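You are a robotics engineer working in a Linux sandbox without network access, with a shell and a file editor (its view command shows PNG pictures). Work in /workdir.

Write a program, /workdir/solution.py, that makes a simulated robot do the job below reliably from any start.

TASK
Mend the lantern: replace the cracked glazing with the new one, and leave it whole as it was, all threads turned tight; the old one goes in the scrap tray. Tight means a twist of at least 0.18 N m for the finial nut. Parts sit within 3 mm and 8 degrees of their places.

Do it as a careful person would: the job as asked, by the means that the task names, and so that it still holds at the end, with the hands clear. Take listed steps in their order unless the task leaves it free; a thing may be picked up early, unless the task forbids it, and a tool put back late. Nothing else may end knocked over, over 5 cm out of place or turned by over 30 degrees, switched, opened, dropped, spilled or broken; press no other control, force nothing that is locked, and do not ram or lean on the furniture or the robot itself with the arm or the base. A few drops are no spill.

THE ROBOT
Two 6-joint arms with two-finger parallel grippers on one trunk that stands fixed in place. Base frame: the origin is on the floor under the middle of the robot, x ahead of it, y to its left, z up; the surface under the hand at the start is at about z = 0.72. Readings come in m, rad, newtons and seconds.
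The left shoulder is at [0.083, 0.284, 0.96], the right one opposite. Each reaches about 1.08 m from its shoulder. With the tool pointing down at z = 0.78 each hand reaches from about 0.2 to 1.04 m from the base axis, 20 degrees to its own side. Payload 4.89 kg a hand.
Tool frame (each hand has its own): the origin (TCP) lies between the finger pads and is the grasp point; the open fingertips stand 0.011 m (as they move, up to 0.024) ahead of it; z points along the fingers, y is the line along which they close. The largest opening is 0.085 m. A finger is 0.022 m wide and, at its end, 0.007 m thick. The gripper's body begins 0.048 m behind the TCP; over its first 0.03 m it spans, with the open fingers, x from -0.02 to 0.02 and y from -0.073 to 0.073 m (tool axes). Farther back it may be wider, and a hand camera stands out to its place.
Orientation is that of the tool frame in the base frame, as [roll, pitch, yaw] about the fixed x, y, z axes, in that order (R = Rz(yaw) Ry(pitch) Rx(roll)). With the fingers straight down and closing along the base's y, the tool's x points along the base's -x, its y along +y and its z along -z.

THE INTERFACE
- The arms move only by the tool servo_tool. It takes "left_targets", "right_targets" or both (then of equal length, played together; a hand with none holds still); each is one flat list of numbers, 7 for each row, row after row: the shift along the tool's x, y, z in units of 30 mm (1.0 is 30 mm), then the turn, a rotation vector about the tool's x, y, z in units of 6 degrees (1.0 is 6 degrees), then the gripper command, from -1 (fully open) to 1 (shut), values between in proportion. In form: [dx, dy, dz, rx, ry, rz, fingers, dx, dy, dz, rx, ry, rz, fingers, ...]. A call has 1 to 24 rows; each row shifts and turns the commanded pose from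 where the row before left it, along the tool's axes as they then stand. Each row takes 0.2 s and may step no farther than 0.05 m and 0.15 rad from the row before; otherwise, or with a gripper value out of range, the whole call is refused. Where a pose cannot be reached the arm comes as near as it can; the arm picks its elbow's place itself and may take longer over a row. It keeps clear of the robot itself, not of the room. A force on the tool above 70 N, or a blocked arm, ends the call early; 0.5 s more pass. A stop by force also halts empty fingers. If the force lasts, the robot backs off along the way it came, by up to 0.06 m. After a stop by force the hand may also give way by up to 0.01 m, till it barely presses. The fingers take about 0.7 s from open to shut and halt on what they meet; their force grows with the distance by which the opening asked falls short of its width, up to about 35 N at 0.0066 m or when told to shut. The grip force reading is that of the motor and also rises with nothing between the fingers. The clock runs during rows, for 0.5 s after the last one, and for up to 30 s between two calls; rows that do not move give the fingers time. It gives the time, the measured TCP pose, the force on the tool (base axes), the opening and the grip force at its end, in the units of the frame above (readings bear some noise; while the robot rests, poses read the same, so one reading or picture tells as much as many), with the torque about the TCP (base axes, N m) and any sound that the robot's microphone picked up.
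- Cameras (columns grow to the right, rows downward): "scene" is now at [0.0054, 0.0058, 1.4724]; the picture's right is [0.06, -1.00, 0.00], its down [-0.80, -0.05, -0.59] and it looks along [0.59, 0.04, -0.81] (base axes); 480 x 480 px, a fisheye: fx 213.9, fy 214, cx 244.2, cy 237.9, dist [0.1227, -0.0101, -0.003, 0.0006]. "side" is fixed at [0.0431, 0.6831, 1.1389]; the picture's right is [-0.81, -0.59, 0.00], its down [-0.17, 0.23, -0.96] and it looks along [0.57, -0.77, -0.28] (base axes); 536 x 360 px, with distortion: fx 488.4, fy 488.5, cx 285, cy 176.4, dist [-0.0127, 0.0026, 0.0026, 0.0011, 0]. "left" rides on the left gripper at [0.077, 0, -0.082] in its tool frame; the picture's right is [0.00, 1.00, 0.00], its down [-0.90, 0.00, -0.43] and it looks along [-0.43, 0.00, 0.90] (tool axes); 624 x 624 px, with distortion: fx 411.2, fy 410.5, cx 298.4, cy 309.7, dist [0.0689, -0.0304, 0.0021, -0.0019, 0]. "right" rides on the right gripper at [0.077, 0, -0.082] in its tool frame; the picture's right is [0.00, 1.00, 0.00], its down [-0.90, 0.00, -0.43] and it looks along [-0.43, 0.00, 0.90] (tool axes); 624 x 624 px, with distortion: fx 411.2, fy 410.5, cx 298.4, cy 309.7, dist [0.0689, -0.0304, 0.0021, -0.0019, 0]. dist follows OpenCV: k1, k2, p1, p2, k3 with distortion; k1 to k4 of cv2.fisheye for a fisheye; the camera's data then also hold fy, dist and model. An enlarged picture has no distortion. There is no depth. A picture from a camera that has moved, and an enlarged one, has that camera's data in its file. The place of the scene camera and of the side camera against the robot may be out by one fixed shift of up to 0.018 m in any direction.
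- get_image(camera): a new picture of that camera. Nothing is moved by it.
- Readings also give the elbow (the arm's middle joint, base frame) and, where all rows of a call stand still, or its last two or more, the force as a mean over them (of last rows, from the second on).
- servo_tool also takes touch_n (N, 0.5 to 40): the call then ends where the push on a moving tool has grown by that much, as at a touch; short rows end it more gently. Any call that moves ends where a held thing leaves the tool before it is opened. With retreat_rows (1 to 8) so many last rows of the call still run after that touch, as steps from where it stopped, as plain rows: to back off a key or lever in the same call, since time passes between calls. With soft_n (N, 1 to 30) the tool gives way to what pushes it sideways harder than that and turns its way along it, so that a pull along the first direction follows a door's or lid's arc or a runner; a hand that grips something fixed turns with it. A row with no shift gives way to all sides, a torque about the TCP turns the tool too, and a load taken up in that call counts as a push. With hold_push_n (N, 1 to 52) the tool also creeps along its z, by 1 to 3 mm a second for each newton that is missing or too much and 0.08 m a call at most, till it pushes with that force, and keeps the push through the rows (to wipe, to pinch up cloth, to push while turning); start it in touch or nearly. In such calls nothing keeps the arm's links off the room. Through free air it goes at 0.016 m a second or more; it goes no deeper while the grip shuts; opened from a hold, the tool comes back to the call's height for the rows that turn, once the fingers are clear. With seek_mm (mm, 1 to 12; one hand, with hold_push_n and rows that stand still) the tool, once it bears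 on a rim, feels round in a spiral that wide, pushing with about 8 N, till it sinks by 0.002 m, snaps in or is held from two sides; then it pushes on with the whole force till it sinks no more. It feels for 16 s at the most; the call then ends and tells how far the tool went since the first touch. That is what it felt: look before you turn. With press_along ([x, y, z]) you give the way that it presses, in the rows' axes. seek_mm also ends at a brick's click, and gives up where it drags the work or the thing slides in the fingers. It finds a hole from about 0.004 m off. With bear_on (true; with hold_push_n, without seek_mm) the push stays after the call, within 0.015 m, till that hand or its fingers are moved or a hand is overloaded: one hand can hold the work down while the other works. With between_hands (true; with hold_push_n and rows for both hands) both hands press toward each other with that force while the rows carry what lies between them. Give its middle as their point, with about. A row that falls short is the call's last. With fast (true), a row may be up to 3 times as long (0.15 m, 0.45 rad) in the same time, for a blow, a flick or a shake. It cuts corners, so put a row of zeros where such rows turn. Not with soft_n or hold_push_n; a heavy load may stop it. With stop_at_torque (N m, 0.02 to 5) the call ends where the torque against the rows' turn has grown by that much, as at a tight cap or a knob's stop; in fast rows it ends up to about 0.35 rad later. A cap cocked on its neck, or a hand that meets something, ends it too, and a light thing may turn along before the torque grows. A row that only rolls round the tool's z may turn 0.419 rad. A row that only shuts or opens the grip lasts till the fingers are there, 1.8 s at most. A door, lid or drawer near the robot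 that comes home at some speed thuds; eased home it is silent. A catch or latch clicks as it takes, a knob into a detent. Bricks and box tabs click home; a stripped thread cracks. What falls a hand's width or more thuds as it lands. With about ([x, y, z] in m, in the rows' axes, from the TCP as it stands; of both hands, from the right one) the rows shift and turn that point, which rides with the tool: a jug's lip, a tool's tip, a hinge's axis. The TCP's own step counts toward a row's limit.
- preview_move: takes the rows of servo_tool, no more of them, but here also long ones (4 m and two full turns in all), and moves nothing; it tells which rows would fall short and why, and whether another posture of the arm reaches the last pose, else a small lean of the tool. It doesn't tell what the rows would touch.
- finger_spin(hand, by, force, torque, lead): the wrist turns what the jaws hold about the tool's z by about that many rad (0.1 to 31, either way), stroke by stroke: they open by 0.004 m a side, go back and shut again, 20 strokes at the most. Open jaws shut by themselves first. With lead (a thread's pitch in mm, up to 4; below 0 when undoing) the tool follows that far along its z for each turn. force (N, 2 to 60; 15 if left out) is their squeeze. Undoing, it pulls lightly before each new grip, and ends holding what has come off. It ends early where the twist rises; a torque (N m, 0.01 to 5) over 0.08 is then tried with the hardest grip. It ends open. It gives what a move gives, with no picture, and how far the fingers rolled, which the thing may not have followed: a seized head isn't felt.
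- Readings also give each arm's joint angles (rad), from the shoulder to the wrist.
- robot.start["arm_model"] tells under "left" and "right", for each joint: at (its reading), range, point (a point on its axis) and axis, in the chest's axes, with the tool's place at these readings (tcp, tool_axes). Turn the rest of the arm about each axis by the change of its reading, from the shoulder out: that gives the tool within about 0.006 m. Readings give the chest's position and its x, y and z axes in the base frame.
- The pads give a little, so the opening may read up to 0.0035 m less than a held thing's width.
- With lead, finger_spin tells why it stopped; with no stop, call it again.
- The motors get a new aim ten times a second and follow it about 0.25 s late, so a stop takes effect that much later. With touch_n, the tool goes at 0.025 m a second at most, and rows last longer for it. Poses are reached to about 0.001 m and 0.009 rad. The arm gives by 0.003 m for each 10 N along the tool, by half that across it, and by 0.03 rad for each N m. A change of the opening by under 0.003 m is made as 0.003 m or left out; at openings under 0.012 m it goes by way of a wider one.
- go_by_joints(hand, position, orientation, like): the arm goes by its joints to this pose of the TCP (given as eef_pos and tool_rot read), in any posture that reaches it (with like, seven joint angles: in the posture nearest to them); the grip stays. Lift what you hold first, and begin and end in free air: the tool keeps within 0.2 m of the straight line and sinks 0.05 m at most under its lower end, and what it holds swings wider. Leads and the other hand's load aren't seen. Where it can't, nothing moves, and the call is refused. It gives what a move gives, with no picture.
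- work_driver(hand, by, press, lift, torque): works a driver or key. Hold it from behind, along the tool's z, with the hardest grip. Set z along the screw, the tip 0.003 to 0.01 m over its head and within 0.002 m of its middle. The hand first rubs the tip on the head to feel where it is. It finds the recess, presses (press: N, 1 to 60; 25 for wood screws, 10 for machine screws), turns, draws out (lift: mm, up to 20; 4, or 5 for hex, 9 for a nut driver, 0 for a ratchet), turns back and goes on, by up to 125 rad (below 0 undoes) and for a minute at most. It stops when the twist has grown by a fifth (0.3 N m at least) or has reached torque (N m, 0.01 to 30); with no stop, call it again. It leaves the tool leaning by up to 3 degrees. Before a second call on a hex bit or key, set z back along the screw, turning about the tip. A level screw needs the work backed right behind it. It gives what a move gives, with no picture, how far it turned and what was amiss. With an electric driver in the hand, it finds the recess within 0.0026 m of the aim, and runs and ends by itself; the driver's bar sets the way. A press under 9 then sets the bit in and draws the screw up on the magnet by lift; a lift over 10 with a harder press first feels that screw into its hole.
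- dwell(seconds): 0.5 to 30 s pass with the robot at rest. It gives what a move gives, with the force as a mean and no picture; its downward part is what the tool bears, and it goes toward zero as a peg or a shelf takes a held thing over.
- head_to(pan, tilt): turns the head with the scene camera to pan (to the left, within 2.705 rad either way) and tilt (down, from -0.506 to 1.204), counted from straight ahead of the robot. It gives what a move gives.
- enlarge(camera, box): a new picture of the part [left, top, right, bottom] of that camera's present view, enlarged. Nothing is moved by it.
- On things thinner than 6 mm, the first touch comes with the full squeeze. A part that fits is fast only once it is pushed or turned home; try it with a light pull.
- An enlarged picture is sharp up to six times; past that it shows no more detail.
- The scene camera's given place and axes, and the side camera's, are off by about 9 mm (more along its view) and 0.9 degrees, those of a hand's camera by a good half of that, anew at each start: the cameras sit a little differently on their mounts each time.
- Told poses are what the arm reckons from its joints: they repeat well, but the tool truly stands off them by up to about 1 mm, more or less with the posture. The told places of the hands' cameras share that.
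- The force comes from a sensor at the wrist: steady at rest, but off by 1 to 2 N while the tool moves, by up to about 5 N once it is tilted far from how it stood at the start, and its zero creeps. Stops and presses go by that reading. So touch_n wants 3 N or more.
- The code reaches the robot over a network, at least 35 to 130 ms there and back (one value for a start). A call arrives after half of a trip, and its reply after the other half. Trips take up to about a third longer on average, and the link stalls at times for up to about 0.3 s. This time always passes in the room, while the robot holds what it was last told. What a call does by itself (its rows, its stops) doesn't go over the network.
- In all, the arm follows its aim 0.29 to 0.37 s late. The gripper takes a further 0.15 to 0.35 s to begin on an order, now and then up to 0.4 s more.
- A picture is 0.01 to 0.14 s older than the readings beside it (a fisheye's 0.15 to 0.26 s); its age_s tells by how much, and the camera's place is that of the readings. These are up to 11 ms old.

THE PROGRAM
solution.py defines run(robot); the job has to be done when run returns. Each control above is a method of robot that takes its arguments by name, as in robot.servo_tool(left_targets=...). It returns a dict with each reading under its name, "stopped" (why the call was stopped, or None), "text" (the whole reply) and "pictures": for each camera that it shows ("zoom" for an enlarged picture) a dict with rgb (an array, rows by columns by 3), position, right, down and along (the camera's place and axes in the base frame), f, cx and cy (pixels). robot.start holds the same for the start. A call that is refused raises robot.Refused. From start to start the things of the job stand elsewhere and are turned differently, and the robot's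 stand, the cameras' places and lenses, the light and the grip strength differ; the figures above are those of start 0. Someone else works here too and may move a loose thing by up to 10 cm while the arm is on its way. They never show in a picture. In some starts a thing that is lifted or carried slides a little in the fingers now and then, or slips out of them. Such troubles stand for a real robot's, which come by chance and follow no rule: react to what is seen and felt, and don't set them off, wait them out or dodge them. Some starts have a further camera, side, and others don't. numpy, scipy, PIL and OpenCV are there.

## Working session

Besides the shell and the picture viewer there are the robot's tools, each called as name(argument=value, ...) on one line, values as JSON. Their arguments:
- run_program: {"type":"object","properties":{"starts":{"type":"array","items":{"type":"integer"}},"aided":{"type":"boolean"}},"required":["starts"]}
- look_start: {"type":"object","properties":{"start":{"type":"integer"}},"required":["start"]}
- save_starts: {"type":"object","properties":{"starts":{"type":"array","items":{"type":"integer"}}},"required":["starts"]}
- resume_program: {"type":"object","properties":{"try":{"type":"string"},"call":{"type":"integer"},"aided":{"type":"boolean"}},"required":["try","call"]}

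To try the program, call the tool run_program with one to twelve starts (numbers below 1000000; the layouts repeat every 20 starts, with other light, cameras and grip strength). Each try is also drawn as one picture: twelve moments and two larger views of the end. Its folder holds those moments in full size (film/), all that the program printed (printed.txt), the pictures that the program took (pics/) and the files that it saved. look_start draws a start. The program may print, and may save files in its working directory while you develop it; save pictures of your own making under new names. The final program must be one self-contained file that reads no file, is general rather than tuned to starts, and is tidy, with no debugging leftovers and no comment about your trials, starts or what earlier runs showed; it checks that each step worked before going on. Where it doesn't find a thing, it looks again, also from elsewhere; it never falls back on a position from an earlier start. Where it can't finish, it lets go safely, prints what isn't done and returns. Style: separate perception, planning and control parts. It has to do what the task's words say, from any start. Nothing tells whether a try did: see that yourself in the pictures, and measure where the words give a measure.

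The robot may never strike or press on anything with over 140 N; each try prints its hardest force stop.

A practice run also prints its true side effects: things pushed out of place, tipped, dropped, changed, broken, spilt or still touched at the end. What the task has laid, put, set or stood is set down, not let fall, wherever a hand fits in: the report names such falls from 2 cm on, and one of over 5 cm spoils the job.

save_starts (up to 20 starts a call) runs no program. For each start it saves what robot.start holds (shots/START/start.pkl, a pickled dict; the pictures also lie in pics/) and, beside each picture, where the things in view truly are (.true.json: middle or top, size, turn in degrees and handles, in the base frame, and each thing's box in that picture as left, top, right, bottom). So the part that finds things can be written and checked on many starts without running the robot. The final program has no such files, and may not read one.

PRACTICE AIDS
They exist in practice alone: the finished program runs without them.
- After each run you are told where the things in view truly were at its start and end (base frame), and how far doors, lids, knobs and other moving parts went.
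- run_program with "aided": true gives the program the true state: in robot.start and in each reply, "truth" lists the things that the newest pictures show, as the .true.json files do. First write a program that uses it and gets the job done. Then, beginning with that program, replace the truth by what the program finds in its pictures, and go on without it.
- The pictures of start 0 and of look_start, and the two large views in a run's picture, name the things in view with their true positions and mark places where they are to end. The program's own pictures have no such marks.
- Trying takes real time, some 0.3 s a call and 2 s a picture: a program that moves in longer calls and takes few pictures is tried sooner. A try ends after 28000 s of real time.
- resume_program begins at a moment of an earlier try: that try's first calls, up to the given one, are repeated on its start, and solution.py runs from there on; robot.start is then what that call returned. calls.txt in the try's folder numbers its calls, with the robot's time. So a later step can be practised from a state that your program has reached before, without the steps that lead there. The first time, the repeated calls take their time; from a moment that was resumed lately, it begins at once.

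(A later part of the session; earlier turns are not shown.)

View /workdir/v/scenes.png

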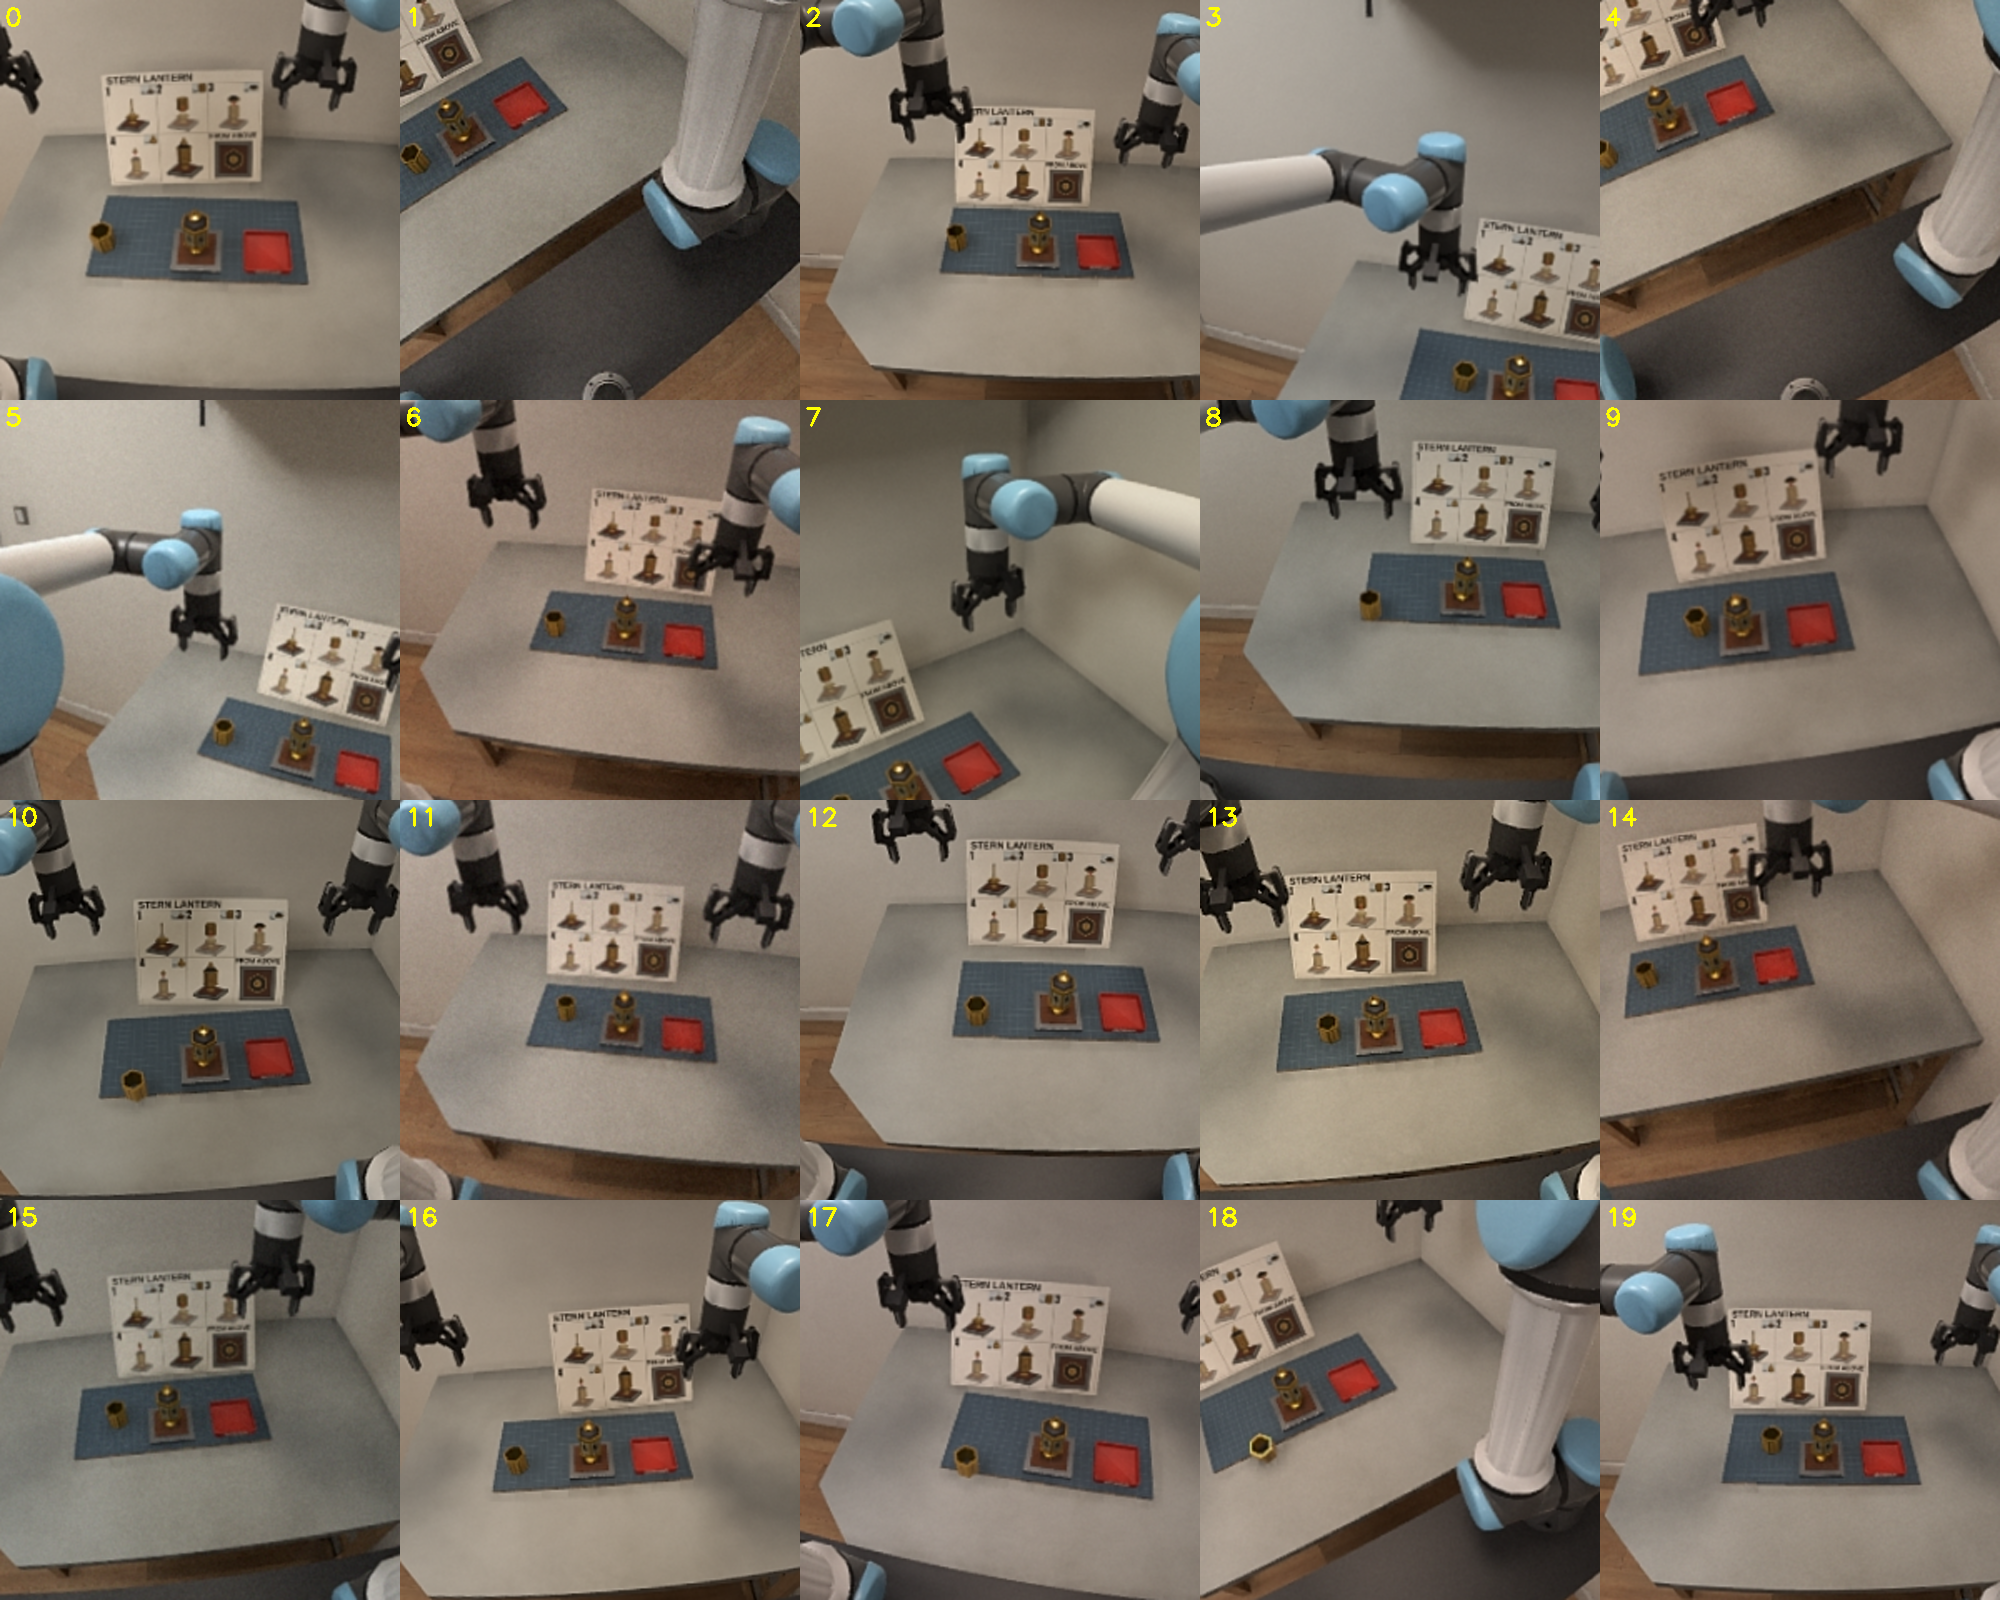

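```bash
mkdir -p /workdir/dev; cd /workdir; cat > dev/base.py <<'EOF'
import numpy as np, cv2, pickle
from scipy.spatial.transform import Rotation as Rot

def down(yaw=0.0, pitch=0.0):
    R0=np.diag([-1.,1.,-1.])
    return Rot.from_euler('z',yaw).as_matrix()@R0@Rot.from_euler('y',pitch).as_matrix()

class Arm:
    def __init__(s,robot,side):
        s.r=robot; s.side=side; s.last=robot.start; s.g=-1.0
        s.sync()
    def sync(s):
        s.p=np.array(s.last[s.side+'_eef_pos']); s.R=Rot.from_euler('xyz',s.last[s.side+'_tool_rot']).as_matrix()
    @property
    def pos(s): return np.array(s.last[s.side+'_eef_pos'])
    @property
    def rot(s): return Rot.from_euler('xyz',s.last[s.side+'_tool_rot']).as_matrix()
    def rows(s,p,R,step,ang,g):
        p0,R0=s.pos,s.rot
        rv=Rot.from_matrix(R0.T@R).as_rotvec()
        n=int(max(1,np.ceil(np.linalg.norm(p-p0)/step),np.ceil(np.linalg.norm(rv)/ang)))
        out=[]
        for i in range(n):
            Ri=R0@Rot.from_rotvec(rv*i/n).as_matrix()
            out.append(list(Ri.T@(p-p0)/n/0.03)+list(rv/n/np.radians(6))+[g])
        return out
    def go(s,p,R=None,step=0.04,ang=0.14,g=None,hold=0,**kw):
        if g is not None: s.g=g
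        R=s.rot if R is None else R
        rows=s.rows(np.array(p,float),R,step,ang,s.g)+[[0]*6+[s.g]]*hold
        for i in range(0,len(rows),24):
            s.last=s.r.servo_tool(**{s.side+'_targets':[float(x) for r in rows[i:i+24] for x in r]},**kw)
            if s.last['stopped']: break
        return s.last
    def show(s,tag=''):
        l=s.last;d=s.side
        print(tag,'t',l['t'],l[d+'_eef_pos'],l[d+'_tool_rot'],'F',l[d+'_wrist_force'],'T',l[d+'_torque'],'w',l[d+'_width'],'ff',l[d+'_finger_force'],'stop',l['stopped'])
def truth(rep):
    t=rep['truth']
    if isinstance(t,dict): t=t.get('things',t)
    return {x['name']:x for x in t}
EOF
cat dev/base.py > solution.py; cat >> solution.py <<'EOF'
def run(robot):
    print(robot.start['truth'])
    T=truth(robot.start)
    L=np.array(T['lantern foot']['centre'])
    r=robot.enlarge(camera='scene',box=[172,130,286,220]); print(r['text']); print(r.keys()); print({k:v for k,v in r['pictures']['zoom'].items() if k!='rgb'})
    r=robot.enlarge(camera='side',box=[240,180,360,300])
    r=robot.enlarge(camera='side',box=[160,280,240,360])
    a=Arm(robot,'right')
    r=a.go([0.55,-0.05,1.0],down(0,0.0)); print(r['text']); print(r.keys(), r['pictures'].keys())
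    r=a.go([0.62,0.08,1.0],down(0,np.radians(30))); a.show()
    r=robot.get_image(camera='right'); print(r['text']); print(r.keys())
    r=a.go([L[0],L[1],0.93],down(0,0)); a.show()
    robot.get_image(camera='right')
    r=a.go([L[0]-0.06,L[1],0.93],down(0,np.radians(25))); a.show()
    robot.get_image(camera='right')
    r=a.go([L[0]-0.08,L[1],0.86],down(0,np.radians(45))); a.show()
    robot.get_image(camera='right')
    r=a.go([L[0]-0.08,L[1],1.0],down(0,np.radians(0))); a.show()
EOF
```

```text
(no output)
```

run_program(starts=[0], aided=true)

```text
start 0: the program ran to its end; ended at 10 s after 13 calls; force stops 0; side effects: none; picture: runs/002_start0/film.png
truly, at the start (base frame, m): new glazing middle [0.504, 0.278, 0.757], turned 34.0 degrees; lantern roof middle [0.49, 0.05, 0.846], turned -90.0 degrees; finial nut middle [0.49, 0.05, 0.874], turned -90.0 degrees; cracked glazing middle [0.49, 0.05, 0.811], turned -90.0 degrees; lantern scrap top [0.49, -0.115, 0.733], turned -90.0 degrees; scrap tray middle [0.49, -0.115, 0.74], turned -90.0 degrees; lantern foot middle [0.49, 0.05, 0.799], turned -90.0 degrees; stern lantern board middle [0.54, 0.05, 0.724], turned -90.0 degrees; stern lantern leaflet middle [0.818, 0.104, 0.853], turned -86.0 degrees
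truly, at the end (base frame, m): new glazing middle [0.504, 0.278, 0.757], turned 34.0 degrees; lantern roof middle [0.49, 0.05, 0.846], turned -90.0 degrees; finial nut middle [0.49, 0.05, 0.874], turned -90.0 degrees; cracked glazing middle [0.49, 0.05, 0.811], turned -90.0 degrees; lantern scrap top [0.49, -0.115, 0.733], turned -90.0 degrees; lantern foot middle [0.49, 0.05, 0.799], turned -90.0 degrees; stern lantern board middle [0.54, 0.05, 0.724], turned -90.0 degrees; scrap tray middle [0.49, -0.115, 0.74], turned -90.0 degrees; stern lantern leaflet middle [0.818, 0.104, 0.853], turned -86.0 degrees
top_z': [0.72, 0.729]}, {'name': 'stern lantern leaflet', 'centre': [0.818, 0.104, 0.853], 'size': [0.42, 0.193, 0.265], 'yaw': -86.0, 'tilt': 0, 'foot_top_z': [0.72, 0.985]}]
3.90 times; it has an f, cx and cy of its own
dict_keys(['stopped', 'text', '3.90 times; it has an f, cx and cy of its own', 'truth', 'pictures'])
{'position': array([0.0054, 0.0058, 1.4724]), 'right': array([ 0.0634, -0.998 ,  0.    ]), 'down': array([-0.8048, -0.0511, -0.5913]), 'along': array([ 0.5901,  0.0375, -0.8065]), 'f': 834.1, 'cx': 306.0, 'cy': 503.3, 'age_s': 0.209}
t: 1.9
left_eef_pos: [0.5033, 0.3599, 1.1332]
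left_tool_rot: [-3.141, 0.0, 3.141]
left_wrist_force: [0.1, 0.1, -0.1]
left_torque: [0.0, 0.02, 0.0]
left_width: 0.0853
left_finger_force: 0.1
left_joint angles: [-0.169, -0.154, 0.0, 1.737, 1.583, 1.571, -0.168]
left_elbow: [-0.0032, 0.4021, 1.3798]
right_eef_pos: [0.5498, -0.0501, 0.9998]
right_tool_rot: [-3.14, 0.0, -3.141]
right_wrist_force: [-0.3, 0.0, -0.3]
right_torque: [0.0, -0.05, 0.0]
right_width: 0.0853
right_finger_force: 0.0
right_joint angles: [0.428, 0.304, 0.0, 1.587, 1.89, 1.573, 0.428]
right_elbow: [0.173, -0.3611, 1.3651]
right joints allow a turn about the tool's z of: [2.618, -3.491]
chest position: [-0.0002, -0.0, 0.9599]
chest axes: [[1.0, 0.0, 0.0], [0.0, 1.0, -0.0001], [0.0, 0.0001, 1.0]]
head pan, tilt: [0.063, 0.939]
dict_keys(['stopped', 'text', 't', 'left_eef_pos', 'left_tool_rot', 'left_wrist_force', 'left_torque', 'left_width', 'left_finger_force', 'left_joint angles', 'left_elbow', 'right_eef_pos', 'right_tool_rot', 'right_wrist_force', 'right_torque', 'right_width', 'right_finger_force', 'right_joint angles', 'right_elbow', "right joints allow a turn about the tool's z of", 'chest position', 'chest axes', 'head pan, tilt', 'truth', 'pictures']) dict_keys([])
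 t 3.6 [0.6207, 0.0804, 1.0003] [-3.138, -0.52, -3.14] F [-0.1, 0.3, 1.5] T [-0.03, -0.14, -0.01] w 0.0853 ff 0.0 stop None
taken
dict_keys(['stopped', 'text', 'taken', 'truth', 'pictures'])
 t 5.2 [0.489, 0.0502, 0.9302] [3.137, -0.003, 3.138] F [-0.2, -0.2, -0.4] T [0.03, -0.02, -0.01] w 0.0853 ff 0.0 stop None
 t 6.9 [0.4306, 0.0507, 0.9313] [-3.14, -0.433, 3.14] F [-0.1, 0.7, 0.9] T [-0.05, -0.08, 0.02] w 0.0853 ff 0.0 stop None
 t 8.3 [0.4091, 0.0499, 0.8593] [3.135, -0.789, -3.135] F [0.1, 1.2, 1.3] T [-0.09, -0.15, 0.08] w 0.0853 ff 0.2 stop None
 t 10.4 [0.4101, 0.0501, 1.0007] [-3.141, -0.003, 3.141] F [-0.1, 0.1, -0.9] T [-0.02, -0.03, -0.01] w 0.0853 ff 0.0 stop None
```

```bash
cd /workdir; ls -R runs | head -60; cat runs/002_start0/calls.txt | cut -c1-200
```

```text
runs:
002_start0

runs/002_start0:
calls.txt
film
film.png
pics
printed.txt
solution.py

runs/002_start0/film:
00_0s.png
01_0s.png
02_5s.png
03_5s.png
04_5s.png
05_5s.png
06_10s.png
07_10s.png
08_10s.png
09_10s.png
10_10s.png
11_10s.png

runs/002_start0/pics:
000_left.json
000_left.png
000_right.json
000_right.png
000_scene.json
000_scene.png
000_side.json
000_side.png
001_zoom.json
001_zoom.png
002_zoom.json
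002_zoom.png
003_zoom.json
003_zoom.png
006_right.json
006_right.png
009_right.json
009_right.png
011_right.json
011_right.png
013_right.json
013_right.png
1 0.1 s enlarge
2 0.2 s enlarge
3 0.3 s enlarge
4 1.9 s servo_tool
5 3.6 s servo_tool
6 3.6 s get_image
7 5.2 s servo_tool
8 5.3 s get_image
9 6.9 s servo_tool
10 7.0 s get_image
11 8.3 s servo_tool
12 8.4 s get_image
13 10.4 s servo_tool
```

View /workdir/runs/002_start0/pics/001_zoom.png

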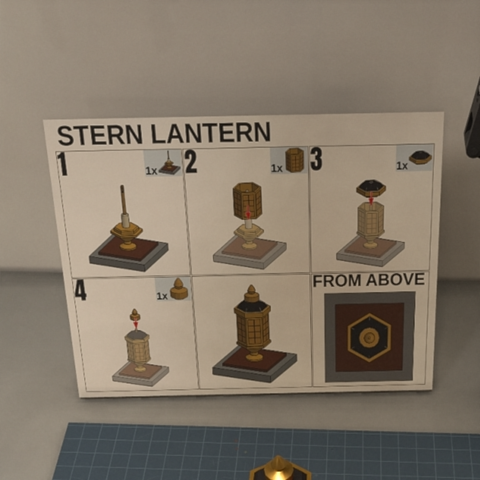

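View /workdir/runs/002_start0/pics/002_zoom.png

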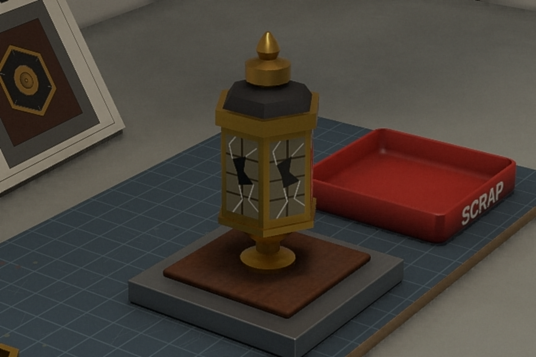

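View /workdir/runs/002_start0/pics/006_right.png

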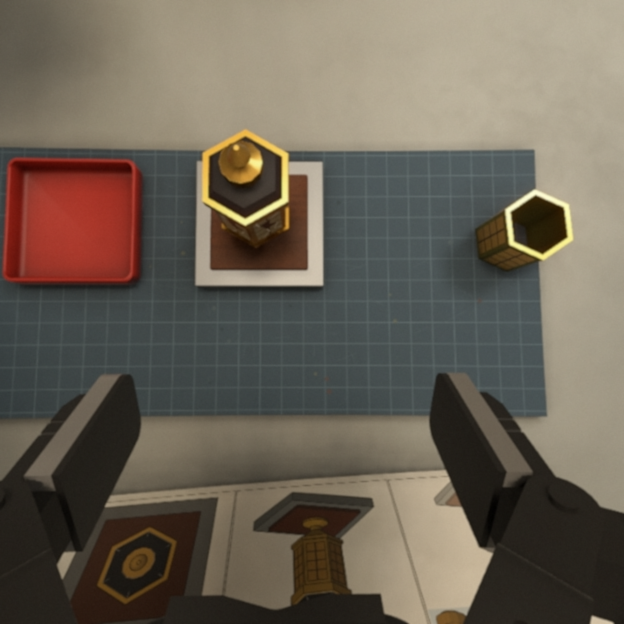

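View /workdir/runs/002_start0/pics/009_right.png

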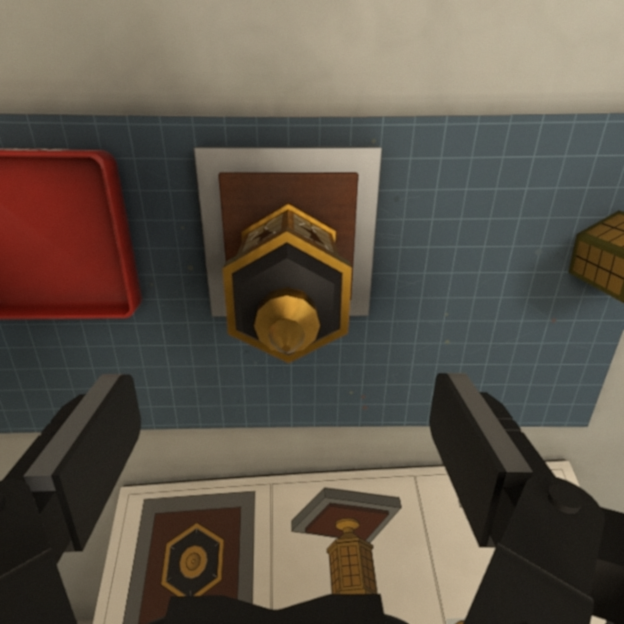

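View /workdir/runs/002_start0/pics/013_right.png

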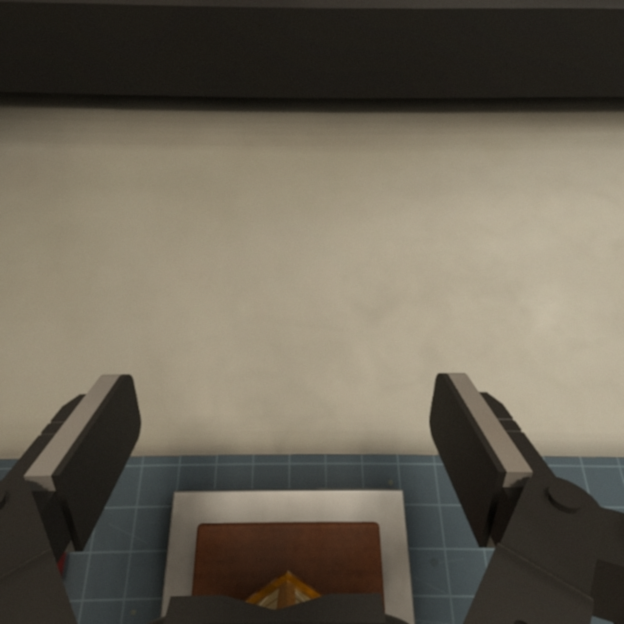

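```bash
cd /workdir; cat dev/base.py > solution.py; cat >> solution.py <<'EOF'
def tr(robot,cam='side'):
    T=truth(robot.get_image(camera=cam))
    for k in ['finial nut','lantern roof','cracked glazing','new glazing','lantern foot']:
        if k in T: print('    ',k,T[k]['centre'],T[k]['yaw'],T[k]['tilt'])
def run(robot):
    T=truth(robot.start)
    L=np.array(T['lantern foot']['centre'])
    b=Arm(robot,'left')
    b.go([L[0],L[1]+0.2,0.95],down(-np.pi/2,np.radians(-40)));b.show()
    b.go([L[0],L[1]+0.15,0.90],down(-np.pi/2,np.radians(-50)));b.show()
    robot.get_image(camera='left')
    a=Arm(robot,'right')
    a.go([L[0],L[1],0.95],down(0,0),g=-0.2); a.show()
    a.go([L[0],L[1],0.886],down(0,0),step=0.01); a.show()
    robot.get_image(camera='left')
    robot.get_image(camera='right')
    a.go(a.pos,g=1,hold=4); a.show()
    robot.get_image(camera='left')
    robot.get_image(camera='right')
    for i in range(3):
        a.last=robot.finger_spin(hand='right',by=-6.28,force=30,torque=0.6,lead=-1.5); print([l for l in a.last['text'].split('\n') if not l.startswith(('left','chest','head'))])
        tr(robot)
        robot.get_image(camera='left')
EOF
```

```text
(no output)
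```

run_program(starts=[0], aided=true)

```text
start 0: the program ran to its end; ended at 112 s after 19 calls; force stops 0; side effects: none; picture: runs/003_start0/film.png
truly, at the start (base frame, m): new glazing middle [0.504, 0.278, 0.757], turned 34.0 degrees; lantern roof middle [0.49, 0.05, 0.846], turned -90.0 degrees; finial nut middle [0.49, 0.05, 0.874], turned -90.0 degrees; cracked glazing middle [0.49, 0.05, 0.811], turned -90.0 degrees; lantern scrap top [0.49, -0.115, 0.733], turned -90.0 degrees; scrap tray middle [0.49, -0.115, 0.74], turned -90.0 degrees; lantern foot middle [0.49, 0.05, 0.799], turned -90.0 degrees; stern lantern board middle [0.54, 0.05, 0.724], turned -90.0 degrees; stern lantern leaflet middle [0.818, 0.104, 0.853], turned -86.0 degrees
truly, at the end (base frame, m): new glazing middle [0.504, 0.278, 0.757], turned 34.0 degrees; lantern roof middle [0.49, 0.05, 0.846], turned -90.0 degrees; finial nut middle [0.49, 0.05, 0.877], turned -107.0 degrees; cracked glazing middle [0.49, 0.05, 0.811], turned -90.0 degrees; lantern scrap top [0.49, -0.115, 0.733], turned -90.0 degrees; lantern foot middle [0.49, 0.05, 0.799], turned -90.0 degrees; stern lantern board middle [0.54, 0.05, 0.724], turned -90.0 degrees; scrap tray middle [0.49, -0.115, 0.74], turned -90.0 degrees; stern lantern leaflet middle [0.818, 0.104, 0.853], turned -86.0 degrees
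, 1.569] F [-0.4, -1.7, 0.5] T [0.27, -0.03, 0.03] w 0.0853 ff 0.0 stop None
 t 4.6 [0.4899, 0.2003, 0.8996] [-3.138, 0.871, 1.574] F [-0.2, -2.0, 0.3] T [0.25, -0.01, 0.01] w 0.0853 ff 0.1 stop None
 t 6.8 [0.49, 0.0503, 0.9504] [-3.14, 0.0, -3.141] F [-0.3, 0.2, -0.8] T [0.0, -0.05, 0.0] w 0.0512 ff 0.1 stop None
 t 9.0 [0.4902, 0.0504, 0.8857] [-3.141, 0.0, -3.141] F [0.2, 0.1, -0.8] T [-0.01, 0.0, 0.0] w 0.0512 ff 0.2 stop None
 t 11.5 [0.4902, 0.0499, 0.8856] [-3.14, 0.0, -3.141] F [0.4, -2.3, -0.2] T [-0.05, 0.01, 0.0] w 0.026 ff 34.1 stop None
['t: 39.2', 'right_eef_pos: [0.4906, 0.05, 0.8864]', 'right_tool_rot: [3.138, 0.004, -0.007]', 'right_wrist_force: [0.5, 0.4, -0.9]', 'right_mean force: [0.56, 0.08, -0.89]', 'right_torque: [-0.05, 0.07, -0.01]', 'right_width: 0.0396', 'right_finger_force: 0.1', 'right_joint angles: [0.618, 0.471, 0.0, 1.663, 2.129, 1.573, -2.517]', 'right_elbow: [0.2128, -0.3019, 1.3391]', 'fingers rolled: -6.283', 'strokes: 3']
     finial nut [0.49, 0.05, 0.875] -107.0 0
     lantern roof [0.49, 0.05, 0.846] -90.0 0
     cracked glazing [0.49, 0.05, 0.811] -90.0 0
     new glazing [0.504, 0.278, 0.757] 34.0 0
     lantern foot [0.49, 0.05, 0.799] -90.0 0
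['t: 75.8', 'right_eef_pos: [0.4902, 0.0497, 0.8873]', 'right_tool_rot: [3.14, 0.0, -0.01]', 'right_wrist_force: [0.1, 0.3, -0.1]', 'right_mean force: [-0.02, 0.33, -0.17]', 'right_torque: [-0.04, 0.01, 0.0]', 'right_width: 0.0384', 'right_finger_force: 0.2', 'right_joint angles: [0.618, 0.468, 0.0, 1.667, 2.135, 1.573, -2.513]', 'right_elbow: [0.2119, -0.3028, 1.3392]', 'fingers rolled: -6.283', 'strokes: 3']
     finial nut [0.49, 0.05, 0.876] -107.0 0
     lantern roof [0.49, 0.05, 0.846] -90.0 0
     cracked glazing [0.49, 0.05, 0.811] -90.0 0
     new glazing [0.504, 0.278, 0.757] 34.0 0
     lantern foot [0.49, 0.05, 0.799] -90.0 0
['t: 112.1', 'right_eef_pos: [0.4903, 0.0497, 0.8887]', 'right_tool_rot: [-3.14, 0.0, -0.014]', 'right_wrist_force: [0.8, 1.1, -0.5]', 'right_mean force: [0.71, 1.19, -0.58]', 'right_torque: [-0.14, 0.1, -0.01]', 'right_width: 0.0384', 'right_finger_force: 0.2', 'right_joint angles: [0.616, 0.466, 0.0, 1.667, 2.135, 1.569, -2.512]', 'right_elbow: [0.2118, -0.304, 1.3402]', 'fingers rolled: -6.283', 'strokes: 3']
     finial nut [0.49, 0.05, 0.877] -107.0 0
     lantern roof [0.49, 0.05, 0.846] -90.0 0
     cracked glazing [0.49, 0.05, 0.811] -90.0 0
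     new glazing [0.504, 0.278, 0.757] 34.0 0
     lantern foot [0.49, 0.05, 0.799] -90.0 0
```

```bash
cd /workdir; ls runs/003_start0/pics/*.png; cat > dev/mont.py <<'EOF'
import sys,cv2,numpy as np
# usage: mont.py out cols size files...
out,cols,size=sys.argv[1],int(sys.argv[2]),int(sys.argv[3])
ims=[]
for f in sys.argv[4:]:
    box=None
    if '@' in f:
        f,b=f.split('@'); box=[int(x) for x in b.split(',')]
    im=cv2.imread(f)
    if box: im=im[box[1]:box[3],box[0]:box[2]]
    s=size/max(im.shape[:2]); im=cv2.resize(im,None,fx=s,fy=s,interpolation=cv2.INTER_AREA if s<1 else cv2.INTER_CUBIC)
    c=np.zeros((size,size,3),np.uint8); c[:im.shape[0],:im.shape[1]]=im[:size,:size]
    p=f.split('/'); cv2.putText(c,(p[-3][:14]+' ' if len(p)>2 else '')+p[-1][:-4],(3,13),0,0.42,(0,255,255),1)
    ims.append(c)
while len(ims)%cols: ims.append(np.zeros_like(ims[0]))
cv2.imwrite(out,np.vstack([np.hstack(ims[i:i+cols]) for i in range(0,len(ims),cols)]))
EOF
cd runs/003_start0/pics; python3 /workdir/dev/mont.py /workdir/v/m.png 2 624 $(ls 0*_left.png 0*_right.png | grep -v ^000 | sort | sed -n '1p;3p;4p;5p')
```

```text
runs/003_start0/pics/000_left.png
runs/003_start0/pics/000_right.png
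runs/003_start0/pics/000_scene.png
runs/003_start0/pics/000_side.png
runs/003_start0/pics/003_left.png
runs/003_start0/pics/007_left.png
runs/003_start0/pics/008_right.png
runs/003_start0/pics/010_left.png
runs/003_start0/pics/011_right.png
runs/003_start0/pics/014_side.png
runs/003_start0/pics/015_left.png
runs/003_start0/pics/018_side.png
runs/003_start0/pics/019_left.png
runs/003_start0/pics/022_side.png
runs/003_start0/pics/023_left.png
```

View /workdir/v/m.png

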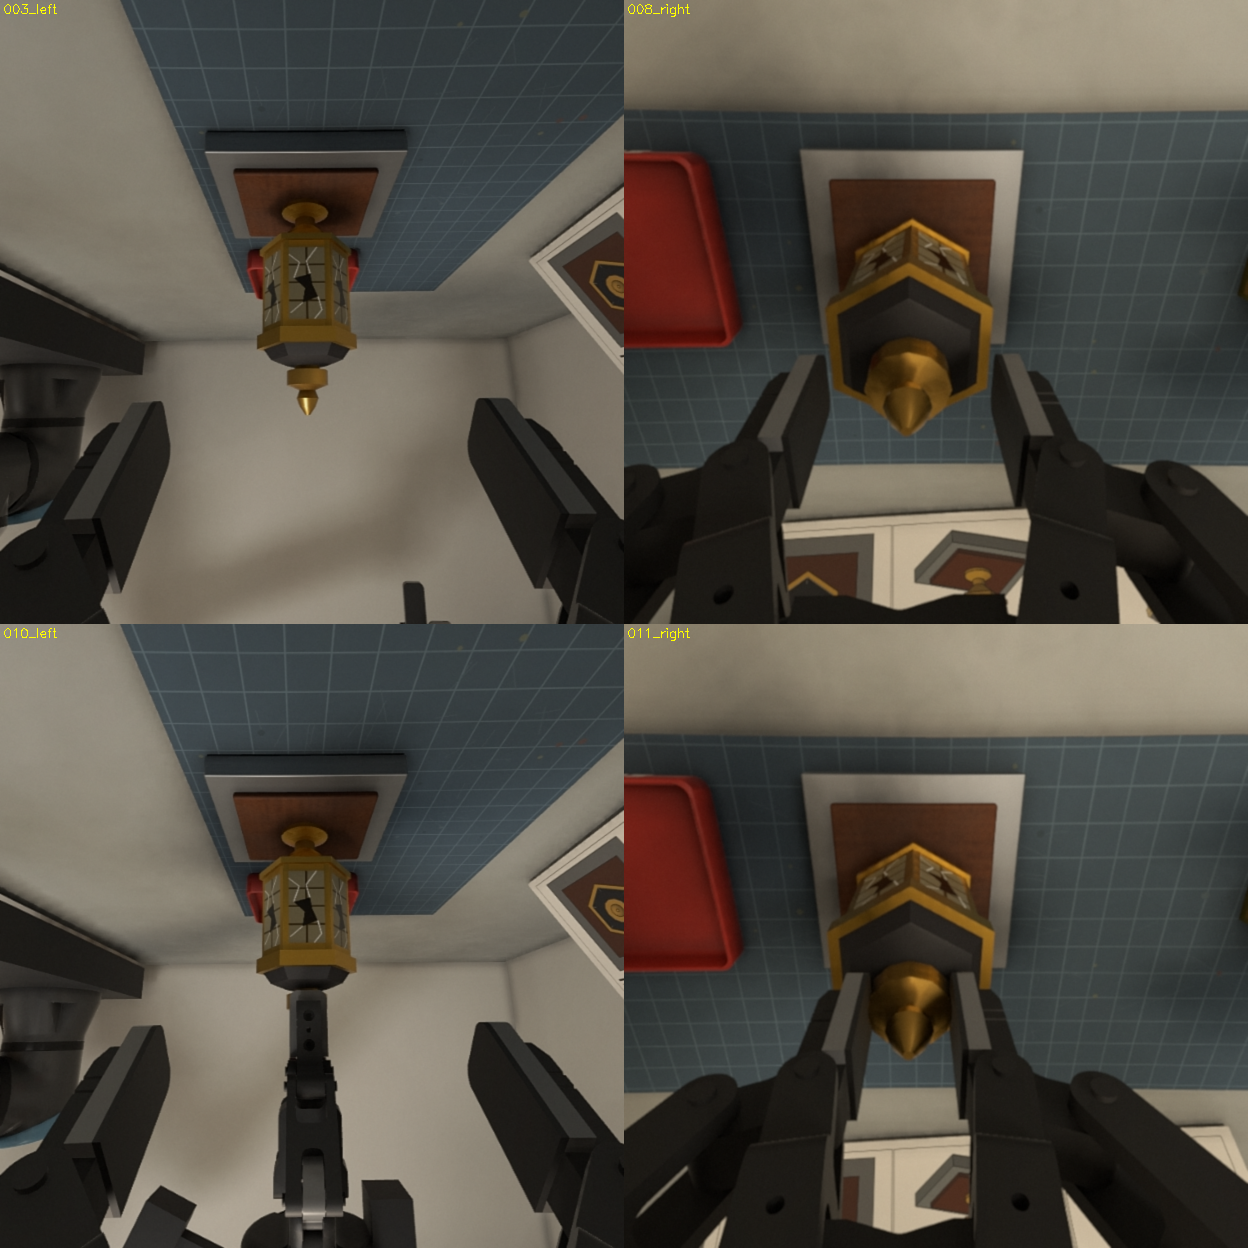

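```bash
cd /workdir; cat >> dev/base.py <<'EOF'
def tr(robot,cam='side'):
    T=truth(robot.get_image(camera=cam))
    for k in ['finial nut','lantern roof','cracked glazing','new glazing','lantern foot']:
        if k in T: print('    ',k,T[k]['centre'],T[k]['yaw'],T[k]['tilt'])
    return T
def brief(rep,side='right'):
    other='left' if side=='right' else 'right'
    print([l for l in rep['text'].split('\n') if not l.startswith((other,'chest','head',side+'_elbow'))], rep['stopped'])
EOF
cat dev/base.py > solution.py; cat >> solution.py <<'EOF'
def run(robot):
    a=Arm(robot,'right') if 'right_eef_pos' in robot.start else None
    for i in range(4):
        r=robot.finger_spin(hand='right',by=-25,force=30,torque=0.6,lead=-1.0); brief(r)
        tr(robot)
        robot.enlarge(camera='left',box=[206,280,406,480])
        if r['right_width']<0.03: break
EOF
cat runs/003_start0/calls.txt | tail -4
```

```text
16 76.0 s get_image
17 112.1 s finger_spin
18 112.4 s get_image
19 112.4 s get_image
```

resume_program(try="003_start0", call=17, aided=true)

```text
start 0: the program ran to its end; ended at 397 s after 12 calls; force stops 0; side effects: none; picture: runs/004_start0/film.png
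truly, at the start (base frame, m): new glazing middle [0.504, 0.278, 0.757], turned 34.0 degrees; lantern roof middle [0.49, 0.05, 0.846], turned -90.0 degrees; finial nut middle [0.49, 0.05, 0.874], turned -90.0 degrees; cracked glazing middle [0.49, 0.05, 0.811], turned -90.0 degrees; lantern scrap top [0.49, -0.115, 0.733], turned -90.0 degrees; scrap tray middle [0.49, -0.115, 0.74], turned -90.0 degrees; lantern foot middle [0.49, 0.05, 0.799], turned -90.0 degrees; stern lantern board middle [0.54, 0.05, 0.724], turned -90.0 degrees; stern lantern leaflet middle [0.818, 0.104, 0.853], turned -86.0 degrees
truly, at the end (base frame, m): new glazing middle [0.504, 0.278, 0.757], turned 34.0 degrees; lantern roof middle [0.49, 0.05, 0.846], turned -89.0 degrees; finial nut middle [0.49, 0.05, 0.88], turned 86.0 degrees; cracked glazing middle [0.49, 0.05, 0.811], turned -89.0 degrees; lantern scrap top [0.49, -0.115, 0.733], turned -90.0 degrees; lantern foot middle [0.49, 0.05, 0.799], turned -89.0 degrees; stern lantern board middle [0.54, 0.05, 0.724], turned -90.0 degrees; scrap tray middle [0.49, -0.115, 0.74], turned -90.0 degrees; stern lantern leaflet middle [0.818, 0.104, 0.853], turned -86.0 degrees
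['t: 178.0', 'right_eef_pos: [0.4893, 0.0498, 0.8911]', 'right_tool_rot: [3.131, 0.002, 0.157]', 'right_wrist_force: [-0.2, -0.5, 0.0]', 'right_mean force: [-0.13, -0.37, 0.18]', 'right_torque: [0.09, -0.03, -0.01]', 'right_width: 0.0384', 'right_finger_force: 0.0', 'right_joint angles: [0.621, 0.464, 0.0, 1.66, 2.119, 1.58, -2.677]', 'fingers rolled: -12.741', 'strokes: 5'] None
     finial nut [0.49, 0.05, 0.879] -97.0 0
     lantern roof [0.49, 0.05, 0.846] -90.0 0
     cracked glazing [0.49, 0.05, 0.811] -90.0 0
     new glazing [0.504, 0.278, 0.757] 34.0 0
     lantern foot [0.49, 0.05, 0.799] -90.0 0
['t: 247.2', 'right_eef_pos: [0.4897, 0.0497, 0.8931]', 'right_tool_rot: [3.14, -0.005, 0.155]', 'right_wrist_force: [0.2, -0.5, -0.4]', 'right_mean force: [0.25, -0.27, -0.46]', 'right_torque: [0.1, 0.03, 0.0]', 'right_width: 0.0384', 'right_finger_force: 0.1', 'right_joint angles: [0.62, 0.459, 0.0, 1.665, 2.129, 1.574, -2.677]', 'fingers rolled: -12.566', 'strokes: 5'] None
     finial nut [0.49, 0.05, 0.88] 85.0 0
     lantern roof [0.49, 0.05, 0.846] -90.0 0
     cracked glazing [0.49, 0.05, 0.811] -90.0 0
     new glazing [0.504, 0.278, 0.757] 34.0 0
     lantern foot [0.49, 0.05, 0.799] -90.0 0
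['t: 322.0', 'right_eef_pos: [0.4896, 0.0495, 0.8944]', 'right_tool_rot: [-3.136, 0.002, 0.141]', 'right_wrist_force: [-0.4, -0.1, -0.7]', 'right_mean force: [-0.37, -0.24, -0.7]', 'right_torque: [0.04, -0.05, -0.01]', 'right_width: 0.0384', 'right_finger_force: 0.0', 'right_joint angles: [0.616, 0.457, 0.0, 1.663, 2.122, 1.566, -2.667]', 'fingers rolled: -12.566', 'strokes: 5'] None
     finial nut [0.49, 0.05, 0.88] 86.0 0
     lantern roof [0.49, 0.05, 0.846] -89.0 0
     cracked glazing [0.49, 0.05, 0.811] -89.0 0
     new glazing [0.504, 0.278, 0.757] 34.0 0
     lantern foot [0.49, 0.05, 0.799] -90.0 0
['t: 396.7', 'right_eef_pos: [0.4898, 0.0498, 0.8961]', 'right_tool_rot: [3.136, 0.016, 0.132]', 'right_wrist_force: [0.1, -1.2, -0.7]', 'right_mean force: [0.26, -1.23, -0.78]', 'right_torque: [0.19, 0.03, -0.03]', 'right_width: 0.0384', 'right_finger_force: 0.1', 'right_joint angles: [0.616, 0.463, 0.0, 1.646, 2.093, 1.569, -2.658]', 'fingers rolled: -12.566', 'strokes: 5'] None
     finial nut [0.49, 0.05, 0.88] 86.0 0
     lantern roof [0.49, 0.05, 0.846] -89.0 0
     cracked glazing [0.49, 0.05, 0.811] -89.0 0
     new glazing [0.504, 0.278, 0.757] 34.0 0
     lantern foot [0.49, 0.05, 0.799] -89.0 0
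```

```bash
cd /workdir; cd runs/004_start0/pics; ls *.png; python3 /workdir/dev/mont.py /workdir/v/m.png 4 450 *zoom.png
```

```text
025_side.png
026_zoom.png
029_side.png
030_zoom.png
033_side.png
034_zoom.png
037_side.png
038_zoom.png
```

View /workdir/v/m.png

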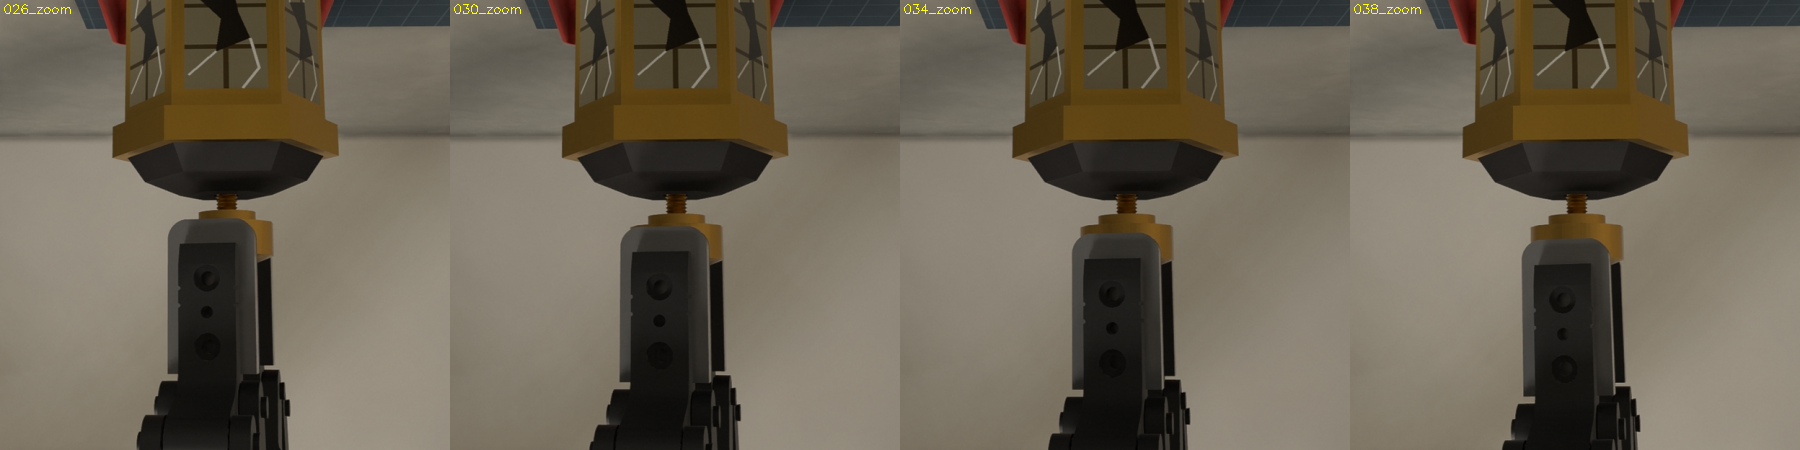

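```bash
cd /workdir; cat runs/004_start0/calls.txt | tail -13; cat dev/base.py > solution.py; cat >> solution.py <<'EOF'
def run(robot):
    a=Arm(robot,'right'); a.g=0.1
    L=np.array([0.49,0.05])
    a.go([*L,0.892],hold=1); a.show()
    a.go(a.pos,g=1,hold=4); a.show('grip')
    for i in range(4):
        a.go(a.pos+[0,0,0.002],step=0.001,hold=2,touch_n=8); a.show('pull')
        if a.last['stopped']: return
    tr(robot)
    robot.enlarge(camera='left',box=[206,280,406,480])
    a.go([*L,0.93],step=0.01); a.show()
    robot.enlarge(camera='left',box=[206,280,406,480])
    a.go([*L,0.93],down(0)); a.show()
    robot.get_image(camera='right')
    P=L+[0.11,-0.12]
    a.go([*P,0.93]); a.go([*P,0.775]); a.show()
    a.go([*P,0.745],step=0.003,touch_n=4); a.show('touch')
    a.go(a.pos,g=-0.2,hold=4); a.show()
    a.go([*P,0.80]); robot.get_image(camera='right')
    a.go([*P,0.93],g=-1); tr(robot,'right')
    a.go([*L,0.93]);tr(robot,'right')
    a.go([*L,0.854],step=0.02); a.show()
    a.go(a.pos,g=1,hold=4); a.show('grip roof')
    robot.enlarge(camera='left',box=[206,220,406,420])
    robot.get_image(camera='right')
    a.go([*L,0.864],step=0.002,touch_n=10); a.show('pull')
    a.go([*L,0.92],step=0.01,touch_n=10); a.show('pull')
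    robot.enlarge(camera='left',box=[186,280,426,520])
    tr(robot,'right')
    P=L+[0.125,0.0]
    a.go([*P,0.92]); a.go([*P,0.77]); a.show()
    a.go([*P,0.74],step=0.003,touch_n=4); a.show('touch')
    a.go(a.pos,g=-1,hold=4); a.show()
    a.go([*P,0.93]); tr(robot,'right')
    a.go([*L,0.93]);tr(robot,'right')
    a.go([*L,0.84],step=0.02); a.show()
    a.go(a.pos,g=1,hold=4); a.show('grip glazing')
    robot.get_image(camera='right')
    a.go([*L,0.85],step=0.002,touch_n=10); a.show('pull')
    robot.enlarge(camera='left',box=[206,170,406,370])
    a.go([*L,0.95],step=0.01,touch_n=10); a.show('pull')
    robot.enlarge(camera='left',box=[176,170,436,430])
    tr(robot,'right')
    P=L+[0,-0.165]
    a.go([*P,0.95]); a.go([*P,0.80]); a.show()
    a.go([*P,0.77],step=0.003,touch_n=4); a.show('touch')
    a.go(a.pos,g=-0.7,hold=4); a.show()
    a.go([*P,0.93],g=-1); tr(robot,'right')
    a.go([*L,0.93]);tr(robot,'right')
    robot.enlarge(camera='right',box=[190,160,390,360])
EOF
```

```text
17 112.1 s finger_spin
18 178.0 s finger_spin
19 178.1 s get_image
20 178.2 s enlarge
21 247.2 s finger_spin
22 247.3 s get_image
23 247.4 s enlarge
24 322.0 s finger_spin
25 322.1 s get_image
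26 322.2 s enlarge
27 396.7 s finger_spin
28 396.8 s get_image
29 396.9 s enlarge
```

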